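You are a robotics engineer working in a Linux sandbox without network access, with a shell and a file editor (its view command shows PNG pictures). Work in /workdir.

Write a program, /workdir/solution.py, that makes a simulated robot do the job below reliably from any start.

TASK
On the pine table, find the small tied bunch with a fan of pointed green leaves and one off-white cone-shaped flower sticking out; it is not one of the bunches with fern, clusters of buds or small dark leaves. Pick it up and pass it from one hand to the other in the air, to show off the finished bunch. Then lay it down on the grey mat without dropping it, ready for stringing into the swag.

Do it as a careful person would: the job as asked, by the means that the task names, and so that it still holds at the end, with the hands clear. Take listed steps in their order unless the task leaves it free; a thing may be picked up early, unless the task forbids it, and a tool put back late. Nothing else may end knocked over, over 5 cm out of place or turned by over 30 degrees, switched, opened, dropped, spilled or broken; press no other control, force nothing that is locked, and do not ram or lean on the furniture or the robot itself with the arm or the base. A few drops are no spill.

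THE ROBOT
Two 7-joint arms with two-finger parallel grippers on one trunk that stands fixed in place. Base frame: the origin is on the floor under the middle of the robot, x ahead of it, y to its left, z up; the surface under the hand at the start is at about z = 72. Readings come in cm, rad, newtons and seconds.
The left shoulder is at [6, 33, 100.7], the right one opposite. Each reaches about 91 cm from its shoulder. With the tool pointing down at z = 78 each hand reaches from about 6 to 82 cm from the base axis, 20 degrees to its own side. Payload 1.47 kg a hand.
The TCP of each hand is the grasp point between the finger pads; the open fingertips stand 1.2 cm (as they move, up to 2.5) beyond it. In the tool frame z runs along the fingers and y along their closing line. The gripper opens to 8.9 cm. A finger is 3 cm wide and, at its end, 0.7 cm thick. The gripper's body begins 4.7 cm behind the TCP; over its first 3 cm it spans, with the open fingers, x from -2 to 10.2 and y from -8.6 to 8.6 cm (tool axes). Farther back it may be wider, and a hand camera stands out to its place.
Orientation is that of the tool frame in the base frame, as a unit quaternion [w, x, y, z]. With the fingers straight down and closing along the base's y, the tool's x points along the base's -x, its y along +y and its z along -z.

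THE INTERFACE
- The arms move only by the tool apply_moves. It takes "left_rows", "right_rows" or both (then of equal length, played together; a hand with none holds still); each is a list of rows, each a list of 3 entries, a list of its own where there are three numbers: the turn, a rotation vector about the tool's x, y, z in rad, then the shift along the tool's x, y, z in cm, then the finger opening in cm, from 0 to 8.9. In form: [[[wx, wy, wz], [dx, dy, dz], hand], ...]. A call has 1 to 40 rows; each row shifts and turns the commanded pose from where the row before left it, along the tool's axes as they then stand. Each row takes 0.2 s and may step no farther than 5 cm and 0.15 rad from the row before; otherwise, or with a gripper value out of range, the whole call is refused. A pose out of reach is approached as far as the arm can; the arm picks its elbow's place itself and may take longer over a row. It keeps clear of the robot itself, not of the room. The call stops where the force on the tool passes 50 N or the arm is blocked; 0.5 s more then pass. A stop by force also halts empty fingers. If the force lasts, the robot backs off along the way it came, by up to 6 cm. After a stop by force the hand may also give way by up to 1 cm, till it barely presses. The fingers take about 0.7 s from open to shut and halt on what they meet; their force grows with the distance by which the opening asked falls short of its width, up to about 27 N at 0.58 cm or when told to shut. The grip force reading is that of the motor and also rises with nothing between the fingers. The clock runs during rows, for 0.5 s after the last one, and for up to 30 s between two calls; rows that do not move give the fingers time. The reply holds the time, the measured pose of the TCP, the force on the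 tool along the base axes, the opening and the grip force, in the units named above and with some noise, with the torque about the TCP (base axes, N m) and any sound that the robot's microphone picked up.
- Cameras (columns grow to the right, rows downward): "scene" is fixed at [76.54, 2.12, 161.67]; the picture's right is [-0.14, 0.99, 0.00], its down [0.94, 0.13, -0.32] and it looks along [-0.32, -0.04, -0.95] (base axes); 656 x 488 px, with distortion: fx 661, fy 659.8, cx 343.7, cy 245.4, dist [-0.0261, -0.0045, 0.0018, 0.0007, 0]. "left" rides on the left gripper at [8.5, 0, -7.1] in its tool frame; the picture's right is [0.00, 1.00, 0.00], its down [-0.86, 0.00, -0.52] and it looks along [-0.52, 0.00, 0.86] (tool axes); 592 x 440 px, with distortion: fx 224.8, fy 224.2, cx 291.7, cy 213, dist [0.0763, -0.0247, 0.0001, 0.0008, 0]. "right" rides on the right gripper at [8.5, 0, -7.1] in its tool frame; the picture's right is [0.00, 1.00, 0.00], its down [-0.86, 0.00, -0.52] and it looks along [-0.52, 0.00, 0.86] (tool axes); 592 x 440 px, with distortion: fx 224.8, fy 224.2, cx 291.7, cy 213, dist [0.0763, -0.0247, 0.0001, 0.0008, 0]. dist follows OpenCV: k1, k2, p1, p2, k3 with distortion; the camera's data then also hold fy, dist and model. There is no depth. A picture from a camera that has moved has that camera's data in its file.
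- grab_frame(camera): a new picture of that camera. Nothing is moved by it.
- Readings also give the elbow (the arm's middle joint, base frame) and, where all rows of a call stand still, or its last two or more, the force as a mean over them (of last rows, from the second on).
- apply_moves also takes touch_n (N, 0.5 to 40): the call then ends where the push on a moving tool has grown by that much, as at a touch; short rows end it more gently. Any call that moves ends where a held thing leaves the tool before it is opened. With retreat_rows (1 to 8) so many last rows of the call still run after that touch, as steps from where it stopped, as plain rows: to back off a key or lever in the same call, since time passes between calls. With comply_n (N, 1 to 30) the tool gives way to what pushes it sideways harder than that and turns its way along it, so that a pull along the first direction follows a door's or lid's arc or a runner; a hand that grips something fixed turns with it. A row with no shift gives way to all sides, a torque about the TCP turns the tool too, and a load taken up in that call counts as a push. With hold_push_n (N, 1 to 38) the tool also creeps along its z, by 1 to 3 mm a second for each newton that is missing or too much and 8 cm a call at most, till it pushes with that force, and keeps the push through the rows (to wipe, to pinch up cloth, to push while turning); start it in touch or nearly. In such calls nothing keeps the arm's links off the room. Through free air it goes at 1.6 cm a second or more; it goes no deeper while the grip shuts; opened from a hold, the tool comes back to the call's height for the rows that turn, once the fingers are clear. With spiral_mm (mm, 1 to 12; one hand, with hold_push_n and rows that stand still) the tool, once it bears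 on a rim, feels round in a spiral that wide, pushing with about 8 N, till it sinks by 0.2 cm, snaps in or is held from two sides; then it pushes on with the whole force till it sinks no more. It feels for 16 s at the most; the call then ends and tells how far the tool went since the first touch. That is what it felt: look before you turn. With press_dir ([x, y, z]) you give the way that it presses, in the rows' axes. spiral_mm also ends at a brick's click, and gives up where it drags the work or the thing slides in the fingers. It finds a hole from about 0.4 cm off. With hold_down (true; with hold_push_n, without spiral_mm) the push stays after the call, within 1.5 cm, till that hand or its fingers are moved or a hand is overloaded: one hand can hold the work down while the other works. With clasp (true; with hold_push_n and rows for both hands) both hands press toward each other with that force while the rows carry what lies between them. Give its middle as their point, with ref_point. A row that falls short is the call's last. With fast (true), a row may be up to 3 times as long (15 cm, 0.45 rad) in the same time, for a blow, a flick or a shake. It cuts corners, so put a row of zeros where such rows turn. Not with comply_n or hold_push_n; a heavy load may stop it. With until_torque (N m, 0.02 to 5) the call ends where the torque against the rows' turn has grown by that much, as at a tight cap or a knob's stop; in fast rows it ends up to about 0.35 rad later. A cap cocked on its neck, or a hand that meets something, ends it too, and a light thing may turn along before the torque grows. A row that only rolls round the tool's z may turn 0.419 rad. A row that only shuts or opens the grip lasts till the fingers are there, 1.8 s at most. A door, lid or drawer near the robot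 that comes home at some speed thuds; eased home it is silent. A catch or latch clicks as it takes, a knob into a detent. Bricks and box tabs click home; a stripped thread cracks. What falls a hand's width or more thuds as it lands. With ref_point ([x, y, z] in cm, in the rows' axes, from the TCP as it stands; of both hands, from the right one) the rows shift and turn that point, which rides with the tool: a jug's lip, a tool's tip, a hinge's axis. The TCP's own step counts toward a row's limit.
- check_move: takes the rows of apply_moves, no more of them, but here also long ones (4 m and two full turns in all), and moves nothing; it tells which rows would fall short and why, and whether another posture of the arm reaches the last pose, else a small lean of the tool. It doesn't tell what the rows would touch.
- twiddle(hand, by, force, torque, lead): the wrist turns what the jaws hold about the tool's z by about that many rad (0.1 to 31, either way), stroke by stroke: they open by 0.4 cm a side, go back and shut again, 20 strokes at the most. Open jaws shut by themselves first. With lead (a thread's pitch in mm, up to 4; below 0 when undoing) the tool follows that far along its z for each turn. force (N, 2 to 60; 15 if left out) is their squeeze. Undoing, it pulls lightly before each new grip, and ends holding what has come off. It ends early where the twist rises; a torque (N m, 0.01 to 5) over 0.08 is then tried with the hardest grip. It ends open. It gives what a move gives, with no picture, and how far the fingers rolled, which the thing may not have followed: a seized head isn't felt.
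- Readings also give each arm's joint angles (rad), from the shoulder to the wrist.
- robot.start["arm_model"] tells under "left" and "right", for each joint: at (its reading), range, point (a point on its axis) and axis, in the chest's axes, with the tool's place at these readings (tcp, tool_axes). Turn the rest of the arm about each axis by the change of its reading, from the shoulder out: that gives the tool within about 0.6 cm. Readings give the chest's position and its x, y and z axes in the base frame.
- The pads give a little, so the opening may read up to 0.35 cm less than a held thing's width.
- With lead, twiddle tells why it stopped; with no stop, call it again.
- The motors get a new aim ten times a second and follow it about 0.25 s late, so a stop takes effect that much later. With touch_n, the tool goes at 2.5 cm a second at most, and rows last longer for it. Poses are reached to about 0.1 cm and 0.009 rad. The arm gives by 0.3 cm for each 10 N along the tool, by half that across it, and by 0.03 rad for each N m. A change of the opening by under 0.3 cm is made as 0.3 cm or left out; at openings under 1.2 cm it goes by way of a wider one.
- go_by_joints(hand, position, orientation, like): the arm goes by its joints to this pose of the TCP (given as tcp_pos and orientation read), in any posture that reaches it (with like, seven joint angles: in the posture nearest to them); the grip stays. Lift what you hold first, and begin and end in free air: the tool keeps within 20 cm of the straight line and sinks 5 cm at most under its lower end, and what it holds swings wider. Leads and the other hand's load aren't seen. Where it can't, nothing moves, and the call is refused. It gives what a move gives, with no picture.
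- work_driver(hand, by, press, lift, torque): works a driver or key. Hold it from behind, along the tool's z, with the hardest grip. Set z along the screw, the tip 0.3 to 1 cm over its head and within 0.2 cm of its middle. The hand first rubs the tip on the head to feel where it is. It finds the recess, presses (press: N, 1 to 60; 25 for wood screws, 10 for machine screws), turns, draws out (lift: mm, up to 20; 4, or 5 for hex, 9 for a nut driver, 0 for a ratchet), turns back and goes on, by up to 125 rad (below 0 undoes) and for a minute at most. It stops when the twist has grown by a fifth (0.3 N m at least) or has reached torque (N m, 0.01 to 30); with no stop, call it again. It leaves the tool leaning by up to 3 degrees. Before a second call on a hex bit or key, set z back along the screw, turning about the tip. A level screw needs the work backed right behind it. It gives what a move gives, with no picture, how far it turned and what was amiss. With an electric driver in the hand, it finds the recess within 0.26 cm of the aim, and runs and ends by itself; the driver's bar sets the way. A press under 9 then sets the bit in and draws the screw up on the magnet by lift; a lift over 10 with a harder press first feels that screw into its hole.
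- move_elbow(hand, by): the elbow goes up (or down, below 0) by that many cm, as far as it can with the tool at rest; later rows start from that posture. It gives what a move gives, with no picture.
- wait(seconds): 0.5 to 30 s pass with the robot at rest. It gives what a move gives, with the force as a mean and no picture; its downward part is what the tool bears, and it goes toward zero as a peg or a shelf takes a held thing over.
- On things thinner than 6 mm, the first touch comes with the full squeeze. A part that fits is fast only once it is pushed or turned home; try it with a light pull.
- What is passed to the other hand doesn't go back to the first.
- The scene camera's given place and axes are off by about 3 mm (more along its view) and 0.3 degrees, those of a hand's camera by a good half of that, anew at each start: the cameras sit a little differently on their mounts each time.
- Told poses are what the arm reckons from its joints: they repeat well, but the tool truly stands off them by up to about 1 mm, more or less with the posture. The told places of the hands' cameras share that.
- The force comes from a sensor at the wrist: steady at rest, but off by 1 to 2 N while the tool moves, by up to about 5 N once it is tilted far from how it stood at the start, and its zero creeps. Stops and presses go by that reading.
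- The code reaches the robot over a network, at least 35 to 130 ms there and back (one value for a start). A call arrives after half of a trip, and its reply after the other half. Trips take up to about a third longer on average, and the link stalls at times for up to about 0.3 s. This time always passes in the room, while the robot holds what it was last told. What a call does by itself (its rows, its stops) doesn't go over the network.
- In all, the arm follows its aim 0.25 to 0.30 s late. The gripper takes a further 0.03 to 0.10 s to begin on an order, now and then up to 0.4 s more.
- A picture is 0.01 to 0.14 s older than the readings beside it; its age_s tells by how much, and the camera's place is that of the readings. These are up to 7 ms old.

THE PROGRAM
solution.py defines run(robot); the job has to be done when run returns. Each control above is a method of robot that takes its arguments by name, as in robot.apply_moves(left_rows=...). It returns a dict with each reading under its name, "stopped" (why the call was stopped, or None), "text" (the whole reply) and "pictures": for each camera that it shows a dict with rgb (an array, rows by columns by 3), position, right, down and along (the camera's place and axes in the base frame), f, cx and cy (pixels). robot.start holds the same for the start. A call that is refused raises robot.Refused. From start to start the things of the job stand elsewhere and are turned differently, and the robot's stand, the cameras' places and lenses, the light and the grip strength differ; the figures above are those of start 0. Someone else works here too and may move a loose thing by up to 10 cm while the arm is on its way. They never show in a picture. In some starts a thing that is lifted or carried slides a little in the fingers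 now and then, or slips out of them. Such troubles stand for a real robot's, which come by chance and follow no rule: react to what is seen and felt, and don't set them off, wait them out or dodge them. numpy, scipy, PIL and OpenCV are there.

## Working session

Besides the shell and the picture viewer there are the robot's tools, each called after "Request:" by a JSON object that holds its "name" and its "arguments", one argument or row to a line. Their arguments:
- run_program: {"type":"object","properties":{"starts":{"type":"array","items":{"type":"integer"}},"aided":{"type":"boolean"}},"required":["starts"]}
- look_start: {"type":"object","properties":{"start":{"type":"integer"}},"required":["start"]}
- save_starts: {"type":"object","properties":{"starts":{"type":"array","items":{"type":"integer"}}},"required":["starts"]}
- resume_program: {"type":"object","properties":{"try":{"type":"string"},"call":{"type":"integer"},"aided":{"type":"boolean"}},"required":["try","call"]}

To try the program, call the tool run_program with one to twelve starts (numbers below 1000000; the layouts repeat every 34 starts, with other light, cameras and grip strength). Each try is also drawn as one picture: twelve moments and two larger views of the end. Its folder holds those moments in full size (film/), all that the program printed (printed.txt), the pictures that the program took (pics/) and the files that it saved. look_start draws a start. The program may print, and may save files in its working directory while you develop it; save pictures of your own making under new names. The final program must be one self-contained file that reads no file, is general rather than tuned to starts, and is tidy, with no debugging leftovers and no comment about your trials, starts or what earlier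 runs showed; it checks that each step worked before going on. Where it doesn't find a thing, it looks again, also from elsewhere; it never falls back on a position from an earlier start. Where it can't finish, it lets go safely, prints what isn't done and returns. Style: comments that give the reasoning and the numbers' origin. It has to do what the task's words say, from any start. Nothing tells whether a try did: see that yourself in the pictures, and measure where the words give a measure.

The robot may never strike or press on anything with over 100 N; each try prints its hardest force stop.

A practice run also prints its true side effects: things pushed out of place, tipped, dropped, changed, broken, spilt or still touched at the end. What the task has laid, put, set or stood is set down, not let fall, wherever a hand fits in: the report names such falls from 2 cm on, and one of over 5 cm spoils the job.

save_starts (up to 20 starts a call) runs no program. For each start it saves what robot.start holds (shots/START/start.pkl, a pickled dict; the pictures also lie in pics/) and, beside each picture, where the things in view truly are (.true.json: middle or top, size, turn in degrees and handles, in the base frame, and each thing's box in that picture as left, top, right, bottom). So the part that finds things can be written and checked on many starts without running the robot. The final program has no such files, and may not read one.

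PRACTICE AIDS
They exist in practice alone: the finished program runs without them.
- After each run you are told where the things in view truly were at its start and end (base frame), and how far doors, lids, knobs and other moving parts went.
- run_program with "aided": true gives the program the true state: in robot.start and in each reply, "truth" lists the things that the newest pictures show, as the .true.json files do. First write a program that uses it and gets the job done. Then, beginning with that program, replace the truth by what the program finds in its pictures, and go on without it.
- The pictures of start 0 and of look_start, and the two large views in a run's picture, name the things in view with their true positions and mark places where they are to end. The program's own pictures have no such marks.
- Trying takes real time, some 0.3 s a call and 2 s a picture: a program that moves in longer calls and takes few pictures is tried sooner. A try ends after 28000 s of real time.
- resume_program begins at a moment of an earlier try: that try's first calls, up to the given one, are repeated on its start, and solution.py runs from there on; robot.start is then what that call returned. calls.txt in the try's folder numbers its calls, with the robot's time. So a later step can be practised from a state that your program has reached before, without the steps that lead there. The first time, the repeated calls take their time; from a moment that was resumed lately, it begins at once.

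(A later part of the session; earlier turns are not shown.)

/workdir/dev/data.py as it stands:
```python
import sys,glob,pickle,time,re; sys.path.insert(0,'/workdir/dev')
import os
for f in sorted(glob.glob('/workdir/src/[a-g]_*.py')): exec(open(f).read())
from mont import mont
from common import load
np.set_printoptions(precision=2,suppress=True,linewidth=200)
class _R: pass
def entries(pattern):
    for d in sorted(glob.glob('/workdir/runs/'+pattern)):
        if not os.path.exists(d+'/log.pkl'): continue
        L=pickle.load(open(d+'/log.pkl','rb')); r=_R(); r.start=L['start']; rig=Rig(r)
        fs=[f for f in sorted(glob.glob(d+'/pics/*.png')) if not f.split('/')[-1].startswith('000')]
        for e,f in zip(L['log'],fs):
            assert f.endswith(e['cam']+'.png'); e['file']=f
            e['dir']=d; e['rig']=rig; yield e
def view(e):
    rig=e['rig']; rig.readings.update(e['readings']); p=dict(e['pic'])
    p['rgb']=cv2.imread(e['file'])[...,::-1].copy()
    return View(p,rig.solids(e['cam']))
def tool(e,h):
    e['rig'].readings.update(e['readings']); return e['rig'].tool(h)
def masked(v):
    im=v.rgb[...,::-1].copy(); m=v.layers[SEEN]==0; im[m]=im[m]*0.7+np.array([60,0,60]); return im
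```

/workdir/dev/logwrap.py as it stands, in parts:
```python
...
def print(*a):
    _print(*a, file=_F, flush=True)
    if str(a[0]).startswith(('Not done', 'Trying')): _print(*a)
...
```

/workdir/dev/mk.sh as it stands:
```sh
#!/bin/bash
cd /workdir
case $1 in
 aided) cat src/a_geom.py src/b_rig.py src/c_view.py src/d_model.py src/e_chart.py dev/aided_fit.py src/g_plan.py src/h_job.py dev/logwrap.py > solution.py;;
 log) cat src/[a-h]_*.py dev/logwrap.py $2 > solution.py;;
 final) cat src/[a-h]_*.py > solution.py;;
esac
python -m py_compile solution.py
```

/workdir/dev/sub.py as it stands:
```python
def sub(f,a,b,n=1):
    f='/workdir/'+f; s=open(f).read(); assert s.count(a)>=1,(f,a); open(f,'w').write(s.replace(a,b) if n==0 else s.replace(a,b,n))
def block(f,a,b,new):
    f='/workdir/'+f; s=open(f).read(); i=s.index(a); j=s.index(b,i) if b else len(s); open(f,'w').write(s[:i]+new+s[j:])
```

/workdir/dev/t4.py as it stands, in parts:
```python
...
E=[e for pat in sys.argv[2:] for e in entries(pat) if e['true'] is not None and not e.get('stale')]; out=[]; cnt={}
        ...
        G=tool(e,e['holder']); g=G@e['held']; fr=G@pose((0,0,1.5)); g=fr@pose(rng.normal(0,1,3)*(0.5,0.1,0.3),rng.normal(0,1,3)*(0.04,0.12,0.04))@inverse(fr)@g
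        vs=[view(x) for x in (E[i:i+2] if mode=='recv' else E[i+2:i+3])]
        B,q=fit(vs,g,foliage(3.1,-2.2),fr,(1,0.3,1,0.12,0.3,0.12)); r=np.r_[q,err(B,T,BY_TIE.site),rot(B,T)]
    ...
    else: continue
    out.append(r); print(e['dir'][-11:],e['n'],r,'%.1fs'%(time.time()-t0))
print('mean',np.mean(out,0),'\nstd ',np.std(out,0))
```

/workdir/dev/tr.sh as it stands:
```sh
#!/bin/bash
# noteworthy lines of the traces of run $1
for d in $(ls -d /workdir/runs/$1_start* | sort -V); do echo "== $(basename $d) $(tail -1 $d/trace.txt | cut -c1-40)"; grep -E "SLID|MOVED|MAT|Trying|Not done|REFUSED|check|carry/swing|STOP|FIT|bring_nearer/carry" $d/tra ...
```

Request:
{"name": "run_program", "arguments": {
  "starts": [18,6,8,9,13,14,15,16],
  "aided": true
}}

```text
start 18: the program ran to its end; ended at 77 s after 52 calls; force stops 0; side effects: none; picture: runs/011_start18/film.png
truly, at the start (base frame, cm): white hop bunch middle [87.1, -24.7, 72.5], turned 133.0 degrees; silicone glue mat middle [65.1, 15.6, 72.6], turned 135.0 degrees; short piece of twine middle [61.8, -10.8, 72.1]; dark eucalyptus bunch middle [77.4, 21.4, 73.4], turned 135.0 degrees; dark eucalyptus spray of the dark eucalyptus bunch middle [80.7, 24.5, 73.6], turned to -2.0 degrees (shut 0.0, open 30.0); main spray of the dark eucalyptus bunch middle [82.9, 27.0, 72.9], turned to -0.0 degrees (shut 0.0, open 30.0); short fern sprig middle [77.8, -7.1, 72.2], turned 135.0 degrees; bead fern bunch middle [88.8, 12.7, 72.6], turned 135.0 degrees
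truly, at the end (base frame, cm): white hop bunch middle [65.5, 19.8, 73.4], turned -86.0 degrees; silicone glue mat middle [65.2, 15.5, 72.6], turned 135.0 degrees; willow leaf spray of the white hop bunch middle [61.0, 15.9, 73.6], turned to -0.2 degrees (shut 0.0, open 30.0); main spray of the white hop bunch middle [60.9, 16.7, 73.1], turned to 0.4 degrees (shut 0.0, open 30.0); white hop spray of the white hop bunch middle [64.2, 10.9, 73.7], turned to -0.9 degrees (shut 0.0, open 30.0); short piece of twine middle [61.8, -10.8, 72.1]
truly, parts that move: dark eucalyptus spray of the dark eucalyptus bunch turns from 0 (shut) to 30 (open) degrees: -2 at the start, -2 to -2 on the way, -2 at the end; main spray of the dark eucalyptus bunch turns from 0 (shut) to 30 (open) degrees: -0 at the start, -0 to -0 on the way, -0 at the end; white hop spray of the white hop bunch turns from 0 (shut) to 30 (open) degrees: -1.1 at the start, -2.6 to 2.1 on the way, -0.9 at the end; willow leaf spray of the white hop bunch turns from 0 (shut) to 30 (open) degrees: 0.1 at the start, -2.3 to 0.1 on the way, -0.2 at the end; main spray of the white hop bunch turns from 0 (shut) to 30 (open) degrees: 0.4 at the start, -1.3 to 0.4 on the way, 0.4 at the end; nippers handle turns from 0 (shut) to 10 (open) degrees: -0 at the start, -0 to -0 on the way, -0 at the end; second white bud spray of the snowberry bunch turns from 0 (shut) to 30 (open) degrees: -3.8 at the start, -3.8 to -3.8 on the way, -3.8 at the end; white bud spray of the snowberry bunch turns from 0 (shut) to 30 (open) degrees: 0.5 at the start, 0.5 to 0.5 on the way, 0.5 at the end

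start 6: the program ran to its end; ended at 69 s after 50 calls; force stops 0; side effects: none; picture: runs/011_start6/film.png
truly, at the start (base frame, cm): white hop bunch middle [50.5, -6.4, 72.5], turned -83.0 degrees; silicone glue mat middle [61.6, 12.0, 72.6], turned 135.0 degrees; white hop spray of the white hop bunch middle [49.7, -15.5, 73.1], turned to -0.9 degrees (shut 0.0, open 30.0); short piece of twine middle [58.3, -14.3, 72.1]; willow leaf spray of the white hop bunch middle [46.2, -10.5, 72.9], turned to -0.5 degrees (shut 0.0, open 30.0); main spray of the white hop bunch middle [46.1, -9.8, 72.4], turned to 1.2 degrees (shut 0.0, open 30.0); short fern sprig middle [74.3, -10.6, 72.2], turned 135.0 degrees; dark eucalyptus bunch middle [73.9, 17.9, 73.4], turned 135.0 degrees; dark eucalyptus spray of the dark eucalyptus bunch middle [77.2, 21.0, 73.6], turned to -2.0 degrees (shut 0.0, open 30.0); main spray of the dark eucalyptus bunch middle [79.3, 23.4, 72.9], turned to -0.0 degrees (shut 0.0, open 30.0); twine offcut middle [85.1, -13.7, 72.1]
truly, at the end (base frame, cm): white hop bunch middle [61.9, 16.1, 73.4], turned -85.0 degrees; silicone glue mat middle [61.7, 12.0, 72.6], turned 135.0 degrees
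truly, parts that move: white hop spray of the white hop bunch turns from 0 (shut) to 30 (open) degrees: -0.9 at the start, -2.5 to 3.7 on the way, -0.9 at the end; willow leaf spray of the white hop bunch turns from 0 (shut) to 30 (open) degrees: -0.5 at the start, -2.3 to -0 on the way, -0 at the end; main spray of the white hop bunch turns from 0 (shut) to 30 (open) degrees: 1.2 at the start, -1.3 to 1.3 on the way, 0.5 at the end; dark eucalyptus spray of the dark eucalyptus bunch turns from 0 (shut) to 30 (open) degrees: -2 at the start, -2 to -2 on the way, -2 at the end; main spray of the dark eucalyptus bunch turns from 0 (shut) to 30 (open) degrees: -0 at the start, -0.1 to -0 on the way, -0 at the end; white bud spray of the bead fern bunch turns from 0 (shut) to 30 (open) degrees: -4.5 at the start, -4.5 to -4.5 on the way, -4.5 at the end; bead fern spray of the bead fern bunch turns from 0 (shut) to 30 (open) degrees: -3.1 at the start, -3.1 to -3.1 on the way, -3.1 at the end; main spray of the bead fern bunch turns from 0 (shut) to 30 (open) degrees: 1.1 at the start, 1.1 to 1.1 on the way, 1.1 at the end

start 8: the program ran to its end; ended at 107 s after 73 calls; force stops 0; side effects: none; picture: runs/011_start8/film.png
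truly, at the start (base frame, cm): white hop bunch middle [76.3, -9.4, 72.5], turned 50.0 degrees; silicone glue mat middle [54.5, 26.2, 72.6], turned 135.0 degrees; dark eucalyptus bunch middle [66.8, 32.0, 73.4], turned 135.0 degrees; dark eucalyptus spray of the dark eucalyptus bunch middle [70.1, 35.2, 73.6], turned to -2.0 degrees (shut 0.0, open 30.0); main spray of the dark eucalyptus bunch middle [72.3, 37.6, 72.9], turned to -0.0 degrees (shut 0.0, open 30.0); willow leaf spray of the white hop bunch middle [82.2, -9.7, 73.0], turned to 0.1 degrees (shut 0.0, open 30.0); main spray of the white hop bunch middle [81.8, -10.3, 72.4], turned to 0.4 degrees (shut 0.0, open 30.0); short fern sprig middle [67.2, 3.5, 72.2], turned 135.0 degrees; short piece of twine middle [51.2, -0.2, 72.1]; wire nippers middle [84.0, -22.1, 72.5], turned 108.0 degrees; twine offcut middle [78.1, 0.4, 72.1]; white hop spray of the white hop bunch middle [83.5, -3.8, 73.2], turned to -1.1 degrees (shut 0.0, open 30.0); white bud spray of the bead fern bunch middle [81.5, 28.1, 73.9], turned to -4.5 degrees (shut 0.0, open 30.0); bead fern bunch middle [78.2, 23.3, 72.6], turned 135.0 degrees; nippers handle middle [86.9, -22.0, 72.6], turned to -0.0 degrees (shut 0.0, open 10.0); bead fern spray of the bead fern bunch middle [83.9, 26.5, 73.1], turned to -3.1 degrees (shut 0.0, open 30.0)
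truly, at the end (base frame, cm): white hop bunch middle [54.5, 30.5, 73.4], turned -82.0 degrees; silicone glue mat middle [54.6, 26.1, 72.6], turned 135.0 degrees; willow leaf spray of the white hop bunch middle [50.2, 26.4, 73.6], turned to 0.0 degrees (shut 0.0, open 30.0); main spray of the white hop bunch middle [50.1, 27.1, 73.0], turned to 0.4 degrees (shut 0.0, open 30.0); white hop spray of the white hop bunch middle [53.7, 21.5, 73.7], turned to -1.1 degrees (shut 0.0, open 30.0); dark eucalyptus bunch middle [66.9, 32.0, 73.4], turned 135.0 degrees; dark eucalyptus spray of the dark eucalyptus bunch middle [70.2, 35.1, 73.6], turned to -2.0 degrees (shut 0.0, open 30.0); main spray of the dark eucalyptus bunch middle [72.3, 37.6, 72.9], turned to -0.0 degrees (shut 0.0, open 30.0)
truly, parts that move: dark eucalyptus spray of the dark eucalyptus bunch turns from 0 (shut) to 30 (open) degrees: -2 at the start, -2 to -2 on the way, -2 at the end; main spray of the dark eucalyptus bunch turns from 0 (shut) to 30 (open) degrees: -0 at the start, -0.1 to -0 on the way, -0 at the end; willow leaf spray of the white hop bunch turns from 0 (shut) to 30 (open) degrees: 0.1 at the start, -2.3 to 0.4 on the way, 0 at the end; main spray of the white hop bunch turns from 0 (shut) to 30 (open) degrees: 0.4 at the start, -1.3 to 0.6 on the way, 0.4 at the end; white hop spray of the white hop bunch turns from 0 (shut) to 30 (open) degrees: -1.1 at the start, -2.5 to 2 on the way, -1.1 at the end; white bud spray of the bead fern bunch turns from 0 (shut) to 30 (open) degrees: -4.5 at the start, -4.5 to -4.5 on the way, -4.5 at the end; nippers handle turns from 0 (shut) to 10 (open) degrees: -0 at the start, -0 to -0 on the way, -0 at the end; bead fern spray of the bead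 fern bunch turns from 0 (shut) to 30 (open) degrees: -3.1 at the start, -3.1 to -3.1 on the way, -3.1 at the end

start 9: the program ran to its end; ended at 104 s after 72 calls; force stops 0; side effects: none; picture: runs/011_start9/film.png
truly, at the start (base frame, cm): white hop bunch middle [61.0, -14.9, 72.5], turned 24.0 degrees; silicone glue mat middle [54.5, 19.1, 72.6], turned 135.0 degrees; willow leaf spray of the white hop bunch middle [66.2, -17.8, 73.0], turned to 0.1 degrees (shut 0.0, open 30.0); main spray of the white hop bunch middle [65.6, -18.2, 72.4], turned to 0.4 degrees (shut 0.0, open 30.0); white hop spray of the white hop bunch middle [69.9, -13.1, 73.2], turned to -1.1 degrees (shut 0.0, open 30.0); short piece of twine middle [51.2, -7.3, 72.1]; wire nippers middle [84.0, -29.1, 72.5], turned 108.0 degrees; short fern sprig middle [67.2, -3.5, 72.2], turned 135.0 degrees; nippers handle middle [86.9, -29.1, 72.6], turned to -0.0 degrees (shut 0.0, open 10.0); twine offcut middle [78.1, -6.7, 72.1]; dark eucalyptus bunch middle [66.8, 25.0, 73.4], turned 135.0 degrees; dark eucalyptus spray of the dark eucalyptus bunch middle [70.1, 28.1, 73.6], turned to -2.0 degrees (shut 0.0, open 30.0); main spray of the dark eucalyptus bunch middle [72.3, 30.5, 72.9], turned to -0.0 degrees (shut 0.0, open 30.0)
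truly, at the end (base frame, cm): white hop bunch middle [54.6, 23.4, 73.4], turned -82.0 degrees; silicone glue mat middle [54.6, 19.1, 72.6], turned 135.0 degrees; main spray of the white hop bunch middle [50.3, 19.9, 73.0], turned to 0.4 degrees (shut 0.0, open 30.0); willow leaf spray of the white hop bunch middle [50.4, 19.2, 73.6], turned to -0.1 degrees (shut 0.0, open 30.0); white hop spray of the white hop bunch middle [53.9, 14.3, 73.7], turned to -0.9 degrees (shut 0.0, open 30.0); dark eucalyptus spray of the dark eucalyptus bunch middle [70.2, 28.0, 73.6], turned to -2.0 degrees (shut 0.0, open 30.0); dark eucalyptus bunch middle [66.9, 24.9, 73.4], turned 135.0 degrees; main spray of the dark eucalyptus bunch middle [72.3, 30.5, 72.9], turned to -0.0 degrees (shut 0.0, open 30.0)
truly, parts that move: willow leaf spray of the white hop bunch turns from 0 (shut) to 30 (open) degrees: 0.1 at the start, -2.3 to 0.1 on the way, -0.1 at the end; main spray of the white hop bunch turns from 0 (shut) to 30 (open) degrees: 0.4 at the start, -1.3 to 0.5 on the way, 0.4 at the end; white hop spray of the white hop bunch turns from 0 (shut) to 30 (open) degrees: -1.1 at the start, -2.5 to 2 on the way, -0.9 at the end; nippers handle turns from 0 (shut) to 10 (open) degrees: -0 at the start, -0 to -0 on the way, -0 at the end; dark eucalyptus spray of the dark eucalyptus bunch turns from 0 (shut) to 30 (open) degrees: -2 at the start, -2 to -2 on the way, -2 at the end; main spray of the dark eucalyptus bunch turns from 0 (shut) to 30 (open) degrees: -0 at the start, -0.1 to -0 on the way, -0 at the end; second white bud spray of the snowberry bunch turns from 0 (shut) to 30 (open) degrees: -3.8 at the start, -3.8 to -3.8 on the way, -3.8 at the end; white bud spray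 of the snowberry bunch turns from 0 (shut) to 30 (open) degrees: 0.5 at the start, 0.5 to 0.5 on the way, 0.5 at the end

start 13: the program ran to its end; ended at 73 s after 52 calls; force stops 0; side effects: none; picture: runs/011_start13/film.png
truly, at the start (base frame, cm): white hop bunch middle [71.2, -18.9, 72.5], turned 160.0 degrees; silicone glue mat middle [54.5, 26.2, 72.6], turned 135.0 degrees; white hop spray of the white hop bunch middle [63.6, -14.0, 73.2], turned to -1.1 degrees (shut 0.0, open 30.0); willow leaf spray of the white hop bunch middle [69.5, -13.2, 73.0], turned to 0.1 degrees (shut 0.0, open 30.0); main spray of the white hop bunch middle [70.2, -13.4, 72.4], turned to 0.4 degrees (shut 0.0, open 30.0); wire nippers middle [84.0, -22.1, 72.5], turned 108.0 degrees; short piece of twine middle [51.2, -0.2, 72.1]; dark eucalyptus bunch middle [66.8, 32.0, 73.4], turned 135.0 degrees; short fern sprig middle [67.2, 3.5, 72.2], turned 135.0 degrees; nippers handle middle [86.9, -22.0, 72.6], turned to -0.0 degrees (shut 0.0, open 10.0); dark eucalyptus spray of the dark eucalyptus bunch middle [70.1, 35.2, 73.6], turned to -2.0 degrees (shut 0.0, open 30.0); twine offcut middle [78.1, 0.4, 72.1]; main spray of the dark eucalyptus bunch middle [72.3, 37.6, 72.9], turned to -0.0 degrees (shut 0.0, open 30.0); bead fern bunch middle [78.2, 23.3, 72.6], turned 135.0 degrees; white bud spray of the bead fern bunch middle [81.5, 28.1, 73.9], turned to -4.5 degrees (shut 0.0, open 30.0); leaf rosette of the leaf rosette bunch middle [99.5, -17.6, 74.9], turned to -1.0 degrees (shut 0.0, open 30.0)
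truly, at the end (base frame, cm): white hop bunch middle [54.8, 30.3, 73.4], turned -85.0 degrees; silicone glue mat middle [54.6, 26.1, 72.6], turned 135.0 degrees; willow leaf spray of the white hop bunch middle [50.3, 26.4, 73.6], turned to -0.1 degrees (shut 0.0, open 30.0); main spray of the white hop bunch middle [50.2, 27.1, 73.0], turned to 0.4 degrees (shut 0.0, open 30.0); white hop spray of the white hop bunch middle [53.5, 21.3, 73.7], turned to -1.0 degrees (shut 0.0, open 30.0); dark eucalyptus bunch middle [66.8, 32.0, 73.4], turned 135.0 degrees; dark eucalyptus spray of the dark eucalyptus bunch middle [70.2, 35.1, 73.6], turned to -2.0 degrees (shut 0.0, open 30.0); main spray of the dark eucalyptus bunch middle [72.3, 37.6, 72.9], turned to -0.0 degrees (shut 0.0, open 30.0)
truly, parts that move: white hop spray of the white hop bunch turns from 0 (shut) to 30 (open) degrees: -1.1 at the start, -2.5 to 2 on the way, -1 at the end; willow leaf spray of the white hop bunch turns from 0 (shut) to 30 (open) degrees: 0.1 at the start, -2.3 to 0.1 on the way, -0.1 at the end; main spray of the white hop bunch turns from 0 (shut) to 30 (open) degrees: 0.4 at the start, -1.3 to 0.4 on the way, 0.4 at the end; nippers handle turns from 0 (shut) to 10 (open) degrees: -0 at the start, -0 to -0 on the way, -0 at the end; dark eucalyptus spray of the dark eucalyptus bunch turns from 0 (shut) to 30 (open) degrees: -2 at the start, -2 to -2 on the way, -2 at the end; main spray of the dark eucalyptus bunch turns from 0 (shut) to 30 (open) degrees: -0 at the start, -0.1 to -0 on the way, -0 at the end; white bud spray of the bead fern bunch turns from 0 (shut) to 30 (open) degrees: -4.5 at the start, -4.5 to -4.5 on the way, -4.5 at the end; leaf rosette of the leaf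 rosette bunch turns from 0 (shut) to 30 (open) degrees: -1 at the start, -1 to -1 on the way, -1 at the end

start 14: the program ran to its end; ended at 80 s after 52 calls; force stops 0; side effects: none; picture: runs/011_start14/film.png
truly, at the start (base frame, cm): white hop bunch middle [69.2, -21.0, 72.5], turned 126.0 degrees; silicone glue mat middle [58.0, 22.6, 72.6], turned 135.0 degrees; short piece of twine middle [54.7, -3.7, 72.1]; dark eucalyptus bunch middle [70.3, 28.5, 73.4], turned 135.0 degrees; dark eucalyptus spray of the dark eucalyptus bunch middle [73.7, 31.6, 73.6], turned to -2.0 degrees (shut 0.0, open 30.0)
truly, at the end (base frame, cm): white hop bunch middle [58.2, 27.1, 73.4], turned -81.0 degrees; silicone glue mat middle [58.1, 22.6, 72.6], turned 135.0 degrees; willow leaf spray of the white hop bunch middle [54.0, 22.9, 73.6], turned to 0.1 degrees (shut 0.0, open 30.0); main spray of the white hop bunch middle [53.9, 23.6, 73.0], turned to 0.5 degrees (shut 0.0, open 30.0); white hop spray of the white hop bunch middle [57.5, 18.0, 73.7], turned to -0.9 degrees (shut 0.0, open 30.0); dark eucalyptus bunch middle [70.4, 28.4, 73.4], turned 135.0 degrees; dark eucalyptus spray of the dark eucalyptus bunch middle [73.7, 31.6, 73.6], turned to -2.0 degrees (shut 0.0, open 30.0)
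truly, parts that move: dark eucalyptus spray of the dark eucalyptus bunch turns from 0 (shut) to 30 (open) degrees: -2 at the start, -2 to -2 on the way, -2 at the end; white hop spray of the white hop bunch turns from 0 (shut) to 30 (open) degrees: -1.1 at the start, -2.5 to 2 on the way, -0.9 at the end; willow leaf spray of the white hop bunch turns from 0 (shut) to 30 (open) degrees: 0.1 at the start, -2.3 to 0.1 on the way, 0.1 at the end; main spray of the white hop bunch turns from 0 (shut) to 30 (open) degrees: 0.4 at the start, -1.3 to 0.5 on the way, 0.5 at the end; nippers handle turns from 0 (shut) to 10 (open) degrees: -0 at the start, -0 to -0 on the way, -0 at the end; second white bud spray of the snowberry bunch turns from 0 (shut) to 30 (open) degrees: -3.8 at the start, -3.8 to -3.8 on the way, -3.8 at the end; white bud spray of the snowberry bunch turns from 0 (shut) to 30 (open) degrees: 0.5 at the start, 0.5 to 0.5 on the way, 0.5 at the end; white bud spray of the bead fern bunch turns from 0 (shut) to 30 (open) degrees: -4.5 at the start, -4.5 to -4.5 on the way, -4.5 at the end

start 15: the program ran to its end; ended at 77 s after 51 calls; force stops 0; side effects: none; picture: runs/011_start15/film.png
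truly, at the start (base frame, cm): white hop bunch middle [66.8, -20.8, 72.5], turned 66.0 degrees; silicone glue mat middle [58.0, 22.6, 72.6], turned 135.0 degrees; dark eucalyptus bunch middle [70.3, 28.5, 73.4], turned 135.0 degrees; dark eucalyptus spray of the dark eucalyptus bunch middle [73.7, 31.6, 73.6], turned to -2.0 degrees (shut 0.0, open 30.0); main spray of the dark eucalyptus bunch middle [75.8, 34.0, 72.9], turned to -0.0 degrees (shut 0.0, open 30.0); short piece of twine middle [54.7, -3.7, 72.1]; white bud spray of the bead fern bunch middle [85.0, 24.6, 73.9], turned to -4.5 degrees (shut 0.0, open 30.0); bead fern bunch middle [81.7, 19.8, 72.6], turned 135.0 degrees; bead fern spray of the bead fern bunch middle [87.4, 23.0, 73.1], turned to -3.1 degrees (shut 0.0, open 30.0); main spray of the bead fern bunch middle [89.5, 24.1, 72.6], turned to 1.1 degrees (shut 0.0, open 30.0); short fern sprig middle [70.7, 0.0, 72.2], turned 135.0 degrees; white hop spray of the white hop bunch middle [72.2, -13.5, 73.2], turned to -1.1 degrees (shut 0.0, open 30.0); willow leaf spray of the white hop bunch middle [72.6, -19.5, 73.0], turned to 0.1 degrees (shut 0.0, open 30.0); main spray of the white hop bunch middle [72.3, -20.2, 72.4], turned to 0.4 degrees (shut 0.0, open 30.0)
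truly, at the end (base frame, cm): white hop bunch middle [58.4, 26.6, 73.4], turned -84.0 degrees; silicone glue mat middle [58.2, 22.5, 72.6], turned 135.0 degrees; willow leaf spray of the white hop bunch middle [54.1, 22.5, 73.6], turned to -0.2 degrees (shut 0.0, open 30.0); main spray of the white hop bunch middle [53.9, 23.3, 73.0], turned to 0.5 degrees (shut 0.0, open 30.0); white hop spray of the white hop bunch middle [57.4, 17.6, 73.7], turned to -0.8 degrees (shut 0.0, open 30.0); dark eucalyptus bunch middle [70.5, 28.3, 73.4], turned 136.0 degrees; dark eucalyptus spray of the dark eucalyptus bunch middle [73.7, 31.5, 73.6], turned to -2.0 degrees (shut 0.0, open 30.0)
truly, parts that move: dark eucalyptus spray of the dark eucalyptus bunch turns from 0 (shut) to 30 (open) degrees: -2 at the start, -2 to -2 on the way, -2 at the end; main spray of the dark eucalyptus bunch turns from 0 (shut) to 30 (open) degrees: -0 at the start, -0.1 to -0 on the way, -0 at the end; white bud spray of the bead fern bunch turns from 0 (shut) to 30 (open) degrees: -4.5 at the start, -4.5 to -4.5 on the way, -4.5 at the end; bead fern spray of the bead fern bunch turns from 0 (shut) to 30 (open) degrees: -3.1 at the start, -3.1 to -3.1 on the way, -3.1 at the end; main spray of the bead fern bunch turns from 0 (shut) to 30 (open) degrees: 1.1 at the start, 1.1 to 1.1 on the way, 1.1 at the end; white hop spray of the white hop bunch turns from 0 (shut) to 30 (open) degrees: -1.1 at the start, -2.5 to 2 on the way, -0.8 at the end; willow leaf spray of the white hop bunch turns from 0 (shut) to 30 (open) degrees: 0.1 at the start, -2.3 to 0.1 on the way, -0.2 at the end; main spray of the white hop bunch turns from 0 (shut) to 30 (open) degrees: 0.4 at the start, -1.3 to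 0.5 on the way, 0.5 at the end

start 16: the program ran to its end; ended at 67 s after 50 calls; force stops 0; side effects: none; picture: runs/011_start16/film.png
truly, at the start (base frame, cm): white hop bunch middle [36.4, -17.8, 72.5], turned -85.0 degrees; silicone glue mat middle [52.0, 15.0, 72.6], turned 90.0 degrees; short fern sprig middle [45.0, -10.0, 72.2], turned 90.0 degrees; twine offcut middle [50.5, -19.9, 72.1]; willow leaf spray of the white hop bunch middle [32.0, -21.8, 73.0], turned to 0.1 degrees (shut 0.0, open 30.0); white hop spray of the white hop bunch middle [35.3, -26.8, 73.2], turned to -1.1 degrees (shut 0.0, open 30.0); main spray of the white hop bunch middle [31.9, -21.1, 72.4], turned to 0.4 degrees (shut 0.0, open 30.0); short piece of twine middle [31.1, -1.3, 72.1]; dark eucalyptus bunch middle [64.9, 10.4, 73.4], turned 90.0 degrees; dark eucalyptus spray of the dark eucalyptus bunch middle [69.4, 10.3, 73.6], turned to -2.0 degrees (shut 0.0, open 30.0); snowberry bunch middle [59.8, -32.9, 73.0], turned 90.0 degrees; wire nippers middle [38.8, -40.0, 72.5], turned 63.0 degrees; second white bud spray of the snowberry bunch middle [63.6, -33.6, 74.3], turned to -3.8 degrees (shut 0.0, open 30.0); white bud spray of the snowberry bunch middle [62.1, -35.8, 73.9], turned to 0.5 degrees (shut 0.0, open 30.0); nippers handle middle [40.9, -42.0, 72.6], turned to -0.0 degrees (shut 0.0, open 10.0); main spray of the dark eucalyptus bunch middle [72.7, 10.5, 72.9], turned to -0.0 degrees (shut 0.0, open 30.0)
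truly, at the end (base frame, cm): white hop bunch middle [55.1, 17.6, 73.4], turned -128.0 degrees; silicone glue mat middle [52.1, 14.9, 72.6], turned 90.0 degrees; leaf rosette of the leaf rosette bunch middle [52.9, -47.8, 74.9], turned to -1.0 degrees (shut 0.0, open 30.0); nippers handle middle [40.9, -42.0, 72.6], turned to -0.0 degrees (shut 0.0, open 10.0); wire nippers middle [38.8, -40.0, 72.5], turned 63.0 degrees; leaf rosette bunch middle [50.2, -46.0, 73.1], turned 90.0 degrees; white heather spray of the leaf rosette bunch middle [59.1, -46.9, 73.3], turned to -0.0 degrees (shut 0.0, open 30.0); main spray of the leaf rosette bunch middle [59.9, -50.0, 72.7], turned to 0.0 degrees (shut 0.0, open 30.0); white bud spray of the snowberry bunch middle [62.1, -35.8, 73.9], turned to 0.5 degrees (shut 0.0, open 30.0); white hop sprig middle [41.9, -59.0, 72.5], turned 90.0 degrees; second white bud spray of the snowberry bunch middle [63.6, -33.6, 74.3], turned to -3.8 degrees (shut 0.0, open 30.0); snowberry bunch middle [59.8, -32.9, 73.0], turned 90.0 degrees; main spray of the snowberry bunch middle [64.7, -38.1, 72.8], turned to 0.4 degrees (shut 0.0, open 30.0); willow leaf spray of the white hop bunch middle [49.1, 17.8, 73.6], turned to -0.0 degrees (shut 0.0, open 30.0); twine offcut middle [50.5, -19.9, 72.1]; main spray of the white hop bunch middle [49.6, 18.4, 73.0], turned to 0.6 degrees (shut 0.0, open 30.0)
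truly, parts that move: willow leaf spray of the white hop bunch turns from 0 (shut) to 30 (open) degrees: 0.1 at the start, -2.3 to 0.1 on the way, -0 at the end; white hop spray of the white hop bunch turns from 0 (shut) to 30 (open) degrees: -1.1 at the start, -2.5 to 2 on the way, -0.7 at the end; main spray of the white hop bunch turns from 0 (shut) to 30 (open) degrees: 0.4 at the start, -1.3 to 0.6 on the way, 0.6 at the end; dark eucalyptus spray of the dark eucalyptus bunch turns from 0 (shut) to 30 (open) degrees: -2 at the start, -2 to -2 on the way, -2 at the end; second white bud spray of the snowberry bunch turns from 0 (shut) to 30 (open) degrees: -3.8 at the start, -3.8 to -3.8 on the way, -3.8 at the end; white bud spray of the snowberry bunch turns from 0 (shut) to 30 (open) degrees: 0.5 at the start, 0.5 to 0.5 on the way, 0.5 at the end; nippers handle turns from 0 (shut) to 10 (open) degrees: -0 at the start, -0 to -0 on the way, -0 at the end; main spray of the dark eucalyptus bunch turns from 0 (shut) to 30 (open) degrees: -0 at the start, -0.1 to -0 on the way, -0 at the end
```

```bash
cd /workdir && dev/tr.sh 011 | cut -c1-170; grep -h "fit_held n=3" runs/011_start*/trace.txt | cut -c1-110 | awk 'NR%1==0' | head -40; grep -A12 "receive/close_on" runs/011_start6/trace.txt | cut -c1-120 | head -8
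```

```text
== 011_start6 Done: the bunch was passed from hand to 
     fit_held n=3 q=[0.67] tie [-0.16  0.51  0.36] cone [-0.24  0.59  1.3 ] rot [ 2. -4.  1.] FIT off
== 011_start8 Done: the bunch was passed from hand to 
 12  25.5 r bring_nearer/carry                 [66.69 -7.89 80.23] op 8.87/2.72
== 011_start9 Done: the bunch was passed from hand to 
 12  25.6 r bring_nearer/carry                 [65.22 -9.38 79.53] op 8.89/2.62
 45  75.3 l pass_over/receive/close_on/grip    [58.21  7.16 84.4 ] op 2.20/2.59 SLID d[ 0.02  0.01 -0.16] rpy[ 0. -1. -2.]
== 011_start13 Done: the bunch was passed from hand to 
== 011_start14 Done: the bunch was passed from hand to 
     fit_held n=3 q=[0.69] tie [ 0.2  -0.41  0.2 ] cone [ 0.07 -0.92  0.71] rot [ 4. -3. -2.] FIT off
     fit_held n=3 q=[0.74] tie [ 0.37 -0.37  0.14] cone [ 0.2  -1.05  0.64] rot [ 6. -3. -3.] FIT off
== 011_start15 Done: the bunch was passed from hand to 
 24  46.4 l pass_over/receive/close_on/grip    [58.08 15.11 84.51] op 2.24/2.67 SLID d[ 0.05 -0.   -0.12] rpy[ 1. -1. -3.]
== 011_start16 Done: the bunch was passed from hand to 
 23  40.4 l pass_over/receive/close_on/grip    [46.14  7.16 84.23] op 2.19/2.59 SLID d[ 0.03 -0.05 -0.13] rpy[ 0. -2. -2.]
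     fit_held n=3 q=[0.81] tie [-0.11  0.11  0.18] cone [-0.12 -0.14 -0.56] rot [ 7.  2. -1.] FIT off
== 011_start18 Done: the bunch was passed from hand to 
     fit_held n=3 q=[0.87] tie [ 0.09 -0.02  0.29] cone [ 0.08 -0.17 -0.04] rot [-0.  2. -1.]
     fit_held n=3 q=[0.72] tie [0.15 0.07 0.33] cone [0.17 0.27 0.53] rot [ 0. -1.  1.]
     fit_held n=3 q=[0.74] tie [0.22 0.17 0.21] cone [0.19 0.19 0.61] rot [ 1. -2.  0.]
     fit_held n=3 q=[0.87] tie [-0.03 -0.1   0.44] cone [-0.03 -0.23  0.01] rot [ 0.  2. -1.]
     fit_held n=3 q=[0.69] tie [ 0.2  -0.41  0.2 ] cone [ 0.07 -0.92  0.71] rot [ 4. -3. -2.] FIT off
     fit_held n=3 q=[0.74] tie [ 0.37 -0.37  0.14] cone [ 0.2  -1.05  0.64] rot [ 6. -3. -3.] FIT off
     fit_held n=3 q=[0.86] tie [0.14 0.33 0.22] cone [ 0.12  0.14 -0.09] rot [ 1.  1. -1.]
     fit_held n=3 q=[0.71] tie [ 0.26 -0.08  0.29] cone [ 0.24 -0.17  0.32] rot [ 3. -1. -0.]
     fit_held n=3 q=[0.77] tie [ 0.47 -0.02  0.11] cone [ 0.43 -0.18  0.36] rot [ 5. -2. -0.]
     fit_held n=3 q=[0.85] tie [-0.02  0.21 -0.05] cone [-0.04 -0.04 -0.58] rot [-0.  2. -1.]
     fit_held n=3 q=[0.77] tie [0.06 0.04 0.24] cone [ 0.08  0.04 -0.32] rot [2. 2. 0.]
     fit_held n=3 q=[0.81] tie [-0.11  0.11  0.18] cone [-0.12 -0.14 -0.56] rot [ 7.  2. -1.] FIT off
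     fit_held n=3 q=[0.87] tie [ 0.02 -0.01  0.41] cone [ 0.03 -0.09 -0.09] rot [ 1.  2. -0.]
     fit_held n=3 q=[0.69] tie [0.22 0.16 0.37] cone [0.31 0.78 0.27] rot [-2.  1.  3.]
     fit_held n=3 q=[0.74] tie [0.31 0.38 0.35] cone [0.37 0.76 0.31] rot [0. 0. 2.]
     fit_held n=3 q=[0.85] tie [-0.01  0.2   0.35] cone [ 0.01  0.17 -0.13] rot [ 1.  2. -0.]
     fit_held n=3 q=[0.65, 0.65] tie [-0.04  0.23  0.56] cone [-0.01  0.29  0.3 ] rot [5. 0. 1.]
     fit_held n=3 q=[0.67] tie [-0.16  0.51  0.36] cone [-0.24  0.59  1.3 ] rot [ 2. -4.  1.] FIT off
     fit_held n=3 q=[0.87] tie [0.03 0.09 0.27] cone [ 0.04  0.06 -0.12] rot [ 0.  2. -0.]
     fit_held n=3 q=[0.73] tie [ 0.11 -0.17  0.38] cone [ 0.09 -0.28  0.35] rot [ 2. -0. -0.]
     fit_held n=3 q=[0.77] tie [ 0.32 -0.13  0.32] cone [ 0.24 -0.58  0.2 ] rot [ 4. -0. -2.]
     fit_held n=3 q=[0.87] tie [0.03 0.36 0.4 ] cone [0.03 0.24 0.04] rot [ 1.  1. -0.]
     fit_held n=3 q=[0.75] tie [0.11 0.14 0.4 ] cone [ 0.06 -0.07  0.64] rot [ 2. -1. -1.]
     fit_held n=3 q=[0.8] tie [0.18 0.13 0.43] cone [ 0.1  -0.35  0.33] rot [ 5. -1. -2.]
 23  42.0 l pass_over/receive/close_on/grip    [58.18  6.64 84.54] op 2.25/2.65
 24  43.3 r pass_over/grip                     [57.98 -6.86 86.72] op 2.21/3.36
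 25  44.5 r pass_over/grip                     [57.98 -6.86 86.73] op 2.21/5.48
 26  46.3 r pass_over/move                     [ 58.41 -10.41  90.31] op 2.21/5.48
 27  47.9 r pass_over/move                     [ 59.08 -16.27  94.59] op 2.21/5.48
 28  49.6 r lay_down/stand_aside/travel/swing  [ 42.67 -42.8  103.69] op 2.21/5.48
     fit_held n=3 q=[0.65, 0.65] tie [-0.04  0.23  0.56] cone [-0.01  0.29  0.3 ] rot [5. 0. 1.]
 33  53.8 l lay_down/carry                     [62.05 17.27 78.32] op 2.21/5.48
```

View /workdir/runs/011_start6/film.png

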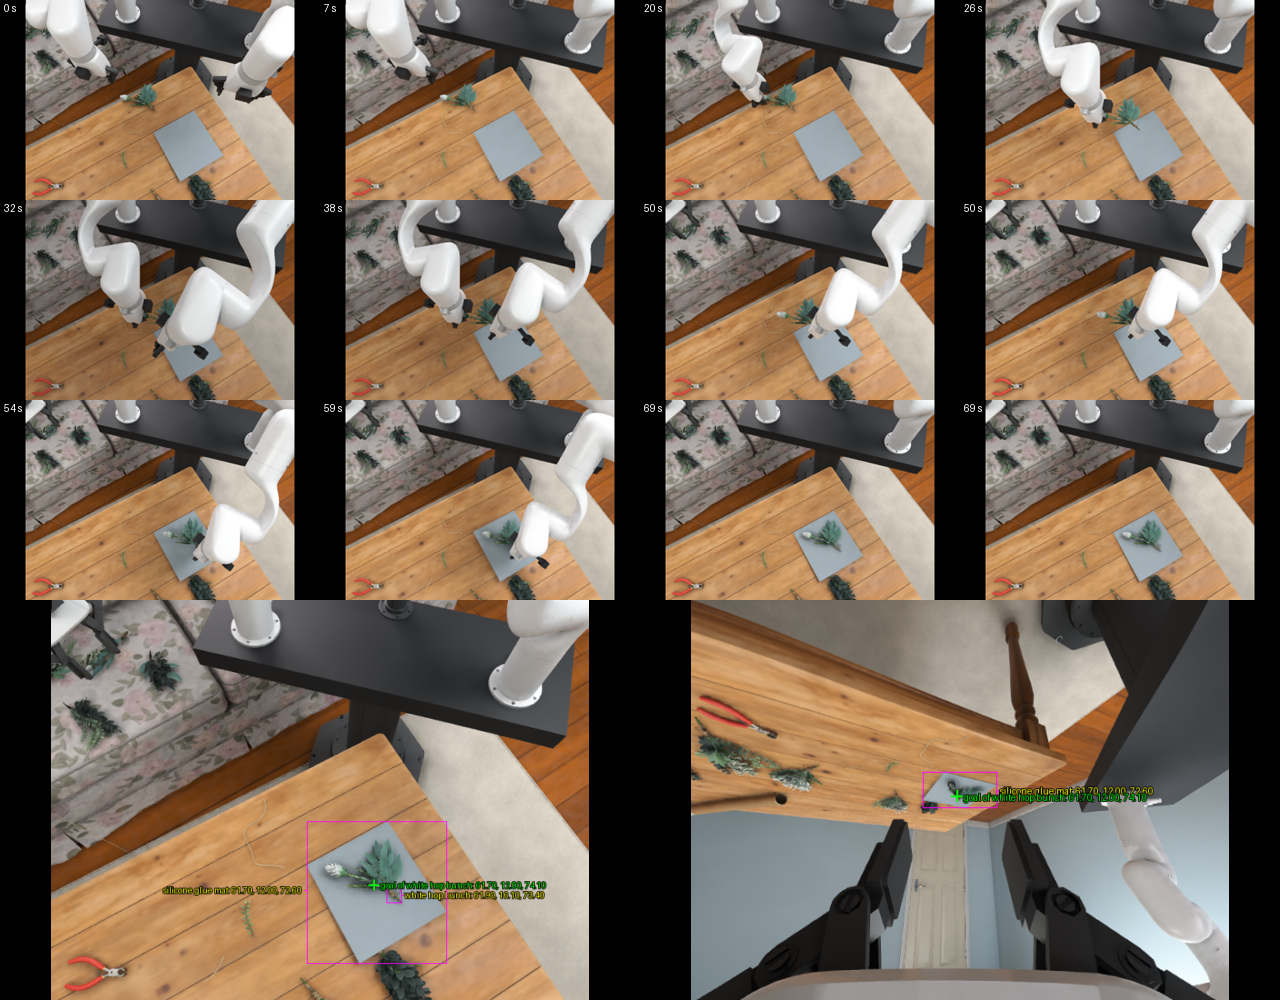

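```bash
cd /workdir && cat dev/train.py dev/putballs.py; nproc; python -c "import torch" 2>&1 | tail -1
```

```text
exec(open('/workdir/dev/data.py').read())
from scipy import ndimage
PIV=np.array([1.1,-0.5,0]); CEN=np.array([5.0,-4.0,0.5])
def sagged(C,hop,fan):
    d=C[:,:3]-PIV; r=np.hypot(d[:,0],d[:,1]); ang=np.degrees(np.arctan2(d[:,1],d[:,0]))
    k=np.where(d[:,0]-d[:,1]>0,np.where(ang>-32,hop,fan),0); out=C.copy(); out[:,2]+=r*np.radians(k); return out
def patch(v,B,cell=0.2,half=10.5):
    c=place(B,CEN); a=unit(c-v.origin); u=unit(np.cross(a,[0.3,1,0.1])); w=np.cross(a,u)
    g=grid(-half,half,-half,half,cell); P=c+g[...,:1]*u+g[...,1:2]*w
    G,S=v.sample(P,[GREEN,SEEN]); Bi=inverse(B); o=place(Bi,v.origin); D=unit(place(Bi,P)-o)
    return dict(o=o,D=D,G=G,S=S,u=Bi[:3,:3]@u,w=Bi[:3,:3]@w,tau=np.hypot(0.05,0.45*np.linalg.norm(c-v.origin)/v.focal[0]))
def gather(pats):
    out=[]; cnt={}
    for pat in pats:
      for e in entries(pat):
        if e['true'] is None or None in e['now'] or e.get('stale'): continue
        kind='pick' if e['who'].startswith('pick_up/look') else 'recv' if 'receive' in e['who'] else 'held' if 'lay_down' in e['who'] and e['cam']=='scene' else None
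        if not kind: continue
        cnt[e['dir'],kind]=cnt.get((e['dir'],kind),0)+1
        if cnt[e['dir'],kind]>(4 if kind!='held' else 1): continue
        p=patch(view(e),e['true']); p.update(kind=kind,hop=e['now'][0]+1.1,fan=e['now'][1]-0.1); 
        if p['S'].mean()>0.5: out.append(p)
    for s in range(20):
        d,T=load(s); r=_R(); r.start=d; rig=Rig(r); b=T['white hop bunch']
        p=patch(View(d['pictures']['scene'],rig.solids('scene')),pose(b['centre'],np.radians(b['yaw'])*UP)); p.update(kind='scene',hop=0,fan=0)
        if p['S'].mean()>0.8: out.append(p)
    return out
def signed(p,C,D):
    c=sagged(C,p['hop'],p['fan'])[:,:3]+p['off'][0]*p['u']+p['off'][1]*p['w']-p['o']
    t=D@c.T; dist=np.sqrt(np.maximum((c*c).sum(1)-t*t,1e-8)); sd=dist-C[:,3]; k=sd.argmin(1); i=np.arange(len(D))
    return sd[i,k],k,(c[k]-t[i,k,None]*D)/dist[i,k,None]
if __name__=='__main__':
    P=gather(sys.argv[2:]); N=int(sys.argv[1]); print(len(P),[sum(p['kind']==k for p in P) for k in('pick','recv','held','scene')])
    for p in P: p['off']=np.zeros(2)
    V=np.stack(np.meshgrid(np.arange(-2.5,13,.2),np.arange(-12.5,2.5,.2),np.arange(-0.7,2.7,.2),indexing='ij'),-1); F=V.reshape(-1,3); fr={}
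    for p in P:
        c=sagged(F,p['hop'],p['fan'])-p['o']; a=np.cross(p['u'],p['w']); q=c*(((CEN-p['o'])@a)/(c@a))[:,None]+p['o']-CEN
        ij=[(q@p['w']+10.5)/.2,(q@p['u']+10.5)/.2]; k='scene' if p['kind']=='held' else p['kind']
        fr[k]=fr.get(k,0)+np.array([ndimage.map_coordinates(p[x],ij,order=1) for x in 'GS'])
    occ=np.min([(g+0.3)/(s+0.3) for g,s in fr.values()],0).reshape(V.shape[:3])>0.55
    R=np.minimum(ndimage.distance_transform_edt(occ)*0.2,0.8); left=occ.copy(); C=[]
    for _ in range(N):
        sc=ndimage.uniform_filter(left*1.0,(5,5,3))*(R>0)*(0.4+R); at=np.unravel_index(sc.argmax(),sc.shape); C.append([*V[at],max(R[at]-0.05,0.25)]); left&=np.linalg.norm(V-V[at],axis=-1)>R[at]+0.35
    C=np.array(C); C[-1]=[-1.15,1.0,0,0.25]; rng=np.random.default_rng(0); m=np.zeros_like(C); v2=np.zeros_like(C)
    for p in P:
        D=p['D'].reshape(-1,3); ok=(p['S'].ravel()>0.95)&(signed(p,C,D)[0]<1.6); p['d']=D[ok]; p['g']=p['G'].ravel()[ok]; p['m']=np.zeros(2)
    IT=700
    for it in range(IT):
        grad=np.zeros_like(C); loss=0; used=np.zeros(N); miss=[]
        for p in P:
            i=rng.choice(len(p['d']),700); sd,k,n=signed(p,C,p['d'][i]); tau=p['tau']+0.12*max(0,1-it/300)
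            y=1/(1+np.exp(np.clip(sd/tau,-30,30))); r=y-p['g'][i]; loss+=(r*r).mean(); gs=-r*y*(1-y)/tau*(1.5 if p['kind']=='recv' else 1)
            gs+=-0.05*np.minimum(r,0)*(sd>0)*(sd<0.8)
            np.add.at(grad,k,np.c_[gs[:,None]*n,-gs]); np.add.at(used,k,y*(sd<0)); go=(gs[:,None]*n).sum(0)
            go=np.array([go@p['u'],go@p['w']])/700+p['off']*(0.002 if p['kind'] in('scene','held') else 0.02); p['m']=0.8*p['m']+0.2*go; p['off']-=p['m']*1.0*(1-0.9*it/IT)
        m=0.9*m+0.1*grad; v2=0.99*v2+0.01*grad**2; C-=0.03*(1-0.95*it/IT)*m/(1-0.9**(it+1))/(np.sqrt(v2/(1-0.99**(it+1)))+1e-6)
        C[:,3]=np.clip(C[:,3],0.15,1.1); C[:,2]=np.clip(C[:,2],-0.5,2.6)
        if it%100==0 or it==IT-1: print(it,loss/len(P))
    for k in('pick','recv','held','scene'): print(k,np.mean([p['off'][0]*p['u']+p['off'][1]*p['w'] for p in P if p['kind']==k],0),np.std([p['off'] for p in P if p['kind']==k],0))
    np.save('/workdir/dev/balls.npy',C); ims=[]
    for kind in('pick','recv','held','scene'):
        for p in [p for p in P if p['kind']==kind][:6]:
            sd=signed(p,C,p['D'].reshape(-1,3))[0].reshape(p['G'].shape); ims.append(cv2.resize(np.uint8(np.stack([(1-p['S'])*120,p['G']*255,(sd<0)*255.],-1)),None,fx=2.4,fy=2.4,interpolation=cv2.INTER_NEAREST))
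    cv2.imwrite('/workdir/view/train.png',mont(ims,6))
import numpy as np,re,textwrap
C=np.load('/workdir/dev/balls.npy'); a=np.arctan2(C[:,1]+0.5,C[:,0]-1.1); r=np.hypot(C[:,1]+0.5,C[:,0]-1.1)
C=C[np.lexsort((r,-np.round(a/0.2)))]
txt=' '.join('(%d,_%d,_%d,_%.1f),'%(*np.round(c[:3]*10),c[3]*10) for c in C).replace('.0)',')')
txt='\n'.join('    '+l for l in textwrap.wrap(txt,112)).replace('_',' ')
s=open('/workdir/src/d_model.py').read()
s=re.sub(r'FOLIAGE = np.array\(\[.*?\]\) / 10',lambda m:'FOLIAGE = np.array([\n'+txt+'\n]) / 10',s,flags=re.S)
open('/workdir/src/d_model.py','w').write(s)
2
ModuleNotFoundError: No module named 'torch'
```

```bash
cd /workdir && cp dev/balls.npy dev/balls_v1.npy && cp src/d_model.py dev/d_model_v1.py && python - <<'E'
exec(open('dev/sub.py').read())
sub('dev/train.py',"p.update(kind=kind,hop","p.update(slot=(kind,(cnt[e['dir'],kind]-1)%{'pick':2,'recv':3,'held':1}[kind]),kind=kind,hop")
sub('dev/train.py',"p.update(kind='scene',","p.update(slot='scene',kind='scene',")
sub('dev/train.py',">(4 if kind!='held' else 1)",">{'pick':2,'recv':3,'held':1}[kind]")
sub('dev/train.py',"        m=0.9*m+0.1*grad;","""        for sl in {p['slot'] for p in P}:
            Q=[p for p in P if p['slot']==sl]; mu=np.mean([p['off'] for p in Q],0)
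            for p in Q: p['off']-=mu
        m=0.9*m+0.1*grad;""")
s=open('dev/t4.py').read()
s=s.replace("vs=[view(x) for x in (E[i:i+2] if mode=='recv' else E[i+2:i+3])]","vs=[view(x) for x in (E[i:i+3] if mode=='recv' else E[i+2:i+3])]").replace("out.append(r); print(e['dir'][-11:],e['n'],r,'%.1fs'%(time.time()-t0))","out.append(r)").replace("print('mean',np.mean(out,0),'\\nstd ',np.std(out,0))","print(mode,len(out),'mean',np.mean(out,0),'std',np.std(out,0),'minq %.2f'%np.min(out,0)[0],'max',np.abs(out).max(0)[1:])")
open('dev/t4.py','w').write(s)
E
for m in pick recv held; do python dev/t4.py $m '00[89]_*' '01[01]_*'; done; time python dev/train.py 84 '00[89]_*' '01[01]_*' && python dev/putballs.py && for m in pick recv held; do python dev/t4.py $m '00[89]_*' '01[01]_*'; done
```

```text
pick 58 mean [ 0.88  0.17  0.08  0.1   0.04 -0.52 -0.3 ] std [0.02 0.2  0.16 0.12 0.2  0.54 0.46] minq 0.81 max [0.6  0.38 0.34 0.54 1.63 1.39]
recv 19 mean [ 0.86  0.03  0.07  0.27  0.65  1.32 -0.19] std [0.01 0.16 0.2  0.18 0.63 0.49 0.59] minq 0.83 max [0.35 0.36 0.51 2.24 2.11 1.34]
held 37 mean [ 0.73  0.07  0.09  0.21  1.78  0.75 -0.4 ] std [0.05 0.22 0.32 0.2  3.3  2.2  2.59] minq 0.62 max [0.64 1.08 0.59 7.82 7.65 9.85]
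125 [38, 54, 17, 16]
0 0.07995209230787226
100 0.027417331130055293
200 0.023960880818018178
300 0.023199188325459356
400 0.022499489091514235
500 0.02254473712823518
600 0.02297931045844351
699 0.02246457287716576
pick [ 0.11  0.04 -0.11] [0.19 0.17]
recv [-0.01 -0.   -0.  ] [0.15 0.15]
held [ 0.02 -0.02 -0.04] [0.29 0.27]
scene [-0.09 -0.08 -0.02] [0.4  0.28]
pick 58 mean [ 0.87  0.3   0.01  0.11  0.07 -0.59 -0.66] std [0.02 0.21 0.16 0.12 0.2  0.54 0.48] minq 0.80 max [0.77 0.36 0.35 0.59 1.71 1.72]
recv 19 mean [ 0.88 -0.07  0.03  0.14  0.65  0.56  0.12] std [0.01 0.16 0.19 0.17 0.6  0.45 0.5 ] minq 0.85 max [0.46 0.31 0.44 1.98 1.37 1.16]
held 37 mean [ 0.73  0.04  0.07  0.11  2.3   0.33 -0.36] std [0.05 0.22 0.3  0.19 3.21 2.29 2.34] minq 0.62 max [0.58 0.91 0.46 7.94 7.29 8.87]
real	0m52.759s
user	0m52.995s
sys	0m1.371s
```

```bash
cd /workdir && dev/mk.sh log && echo ok
```

```text
ok
```

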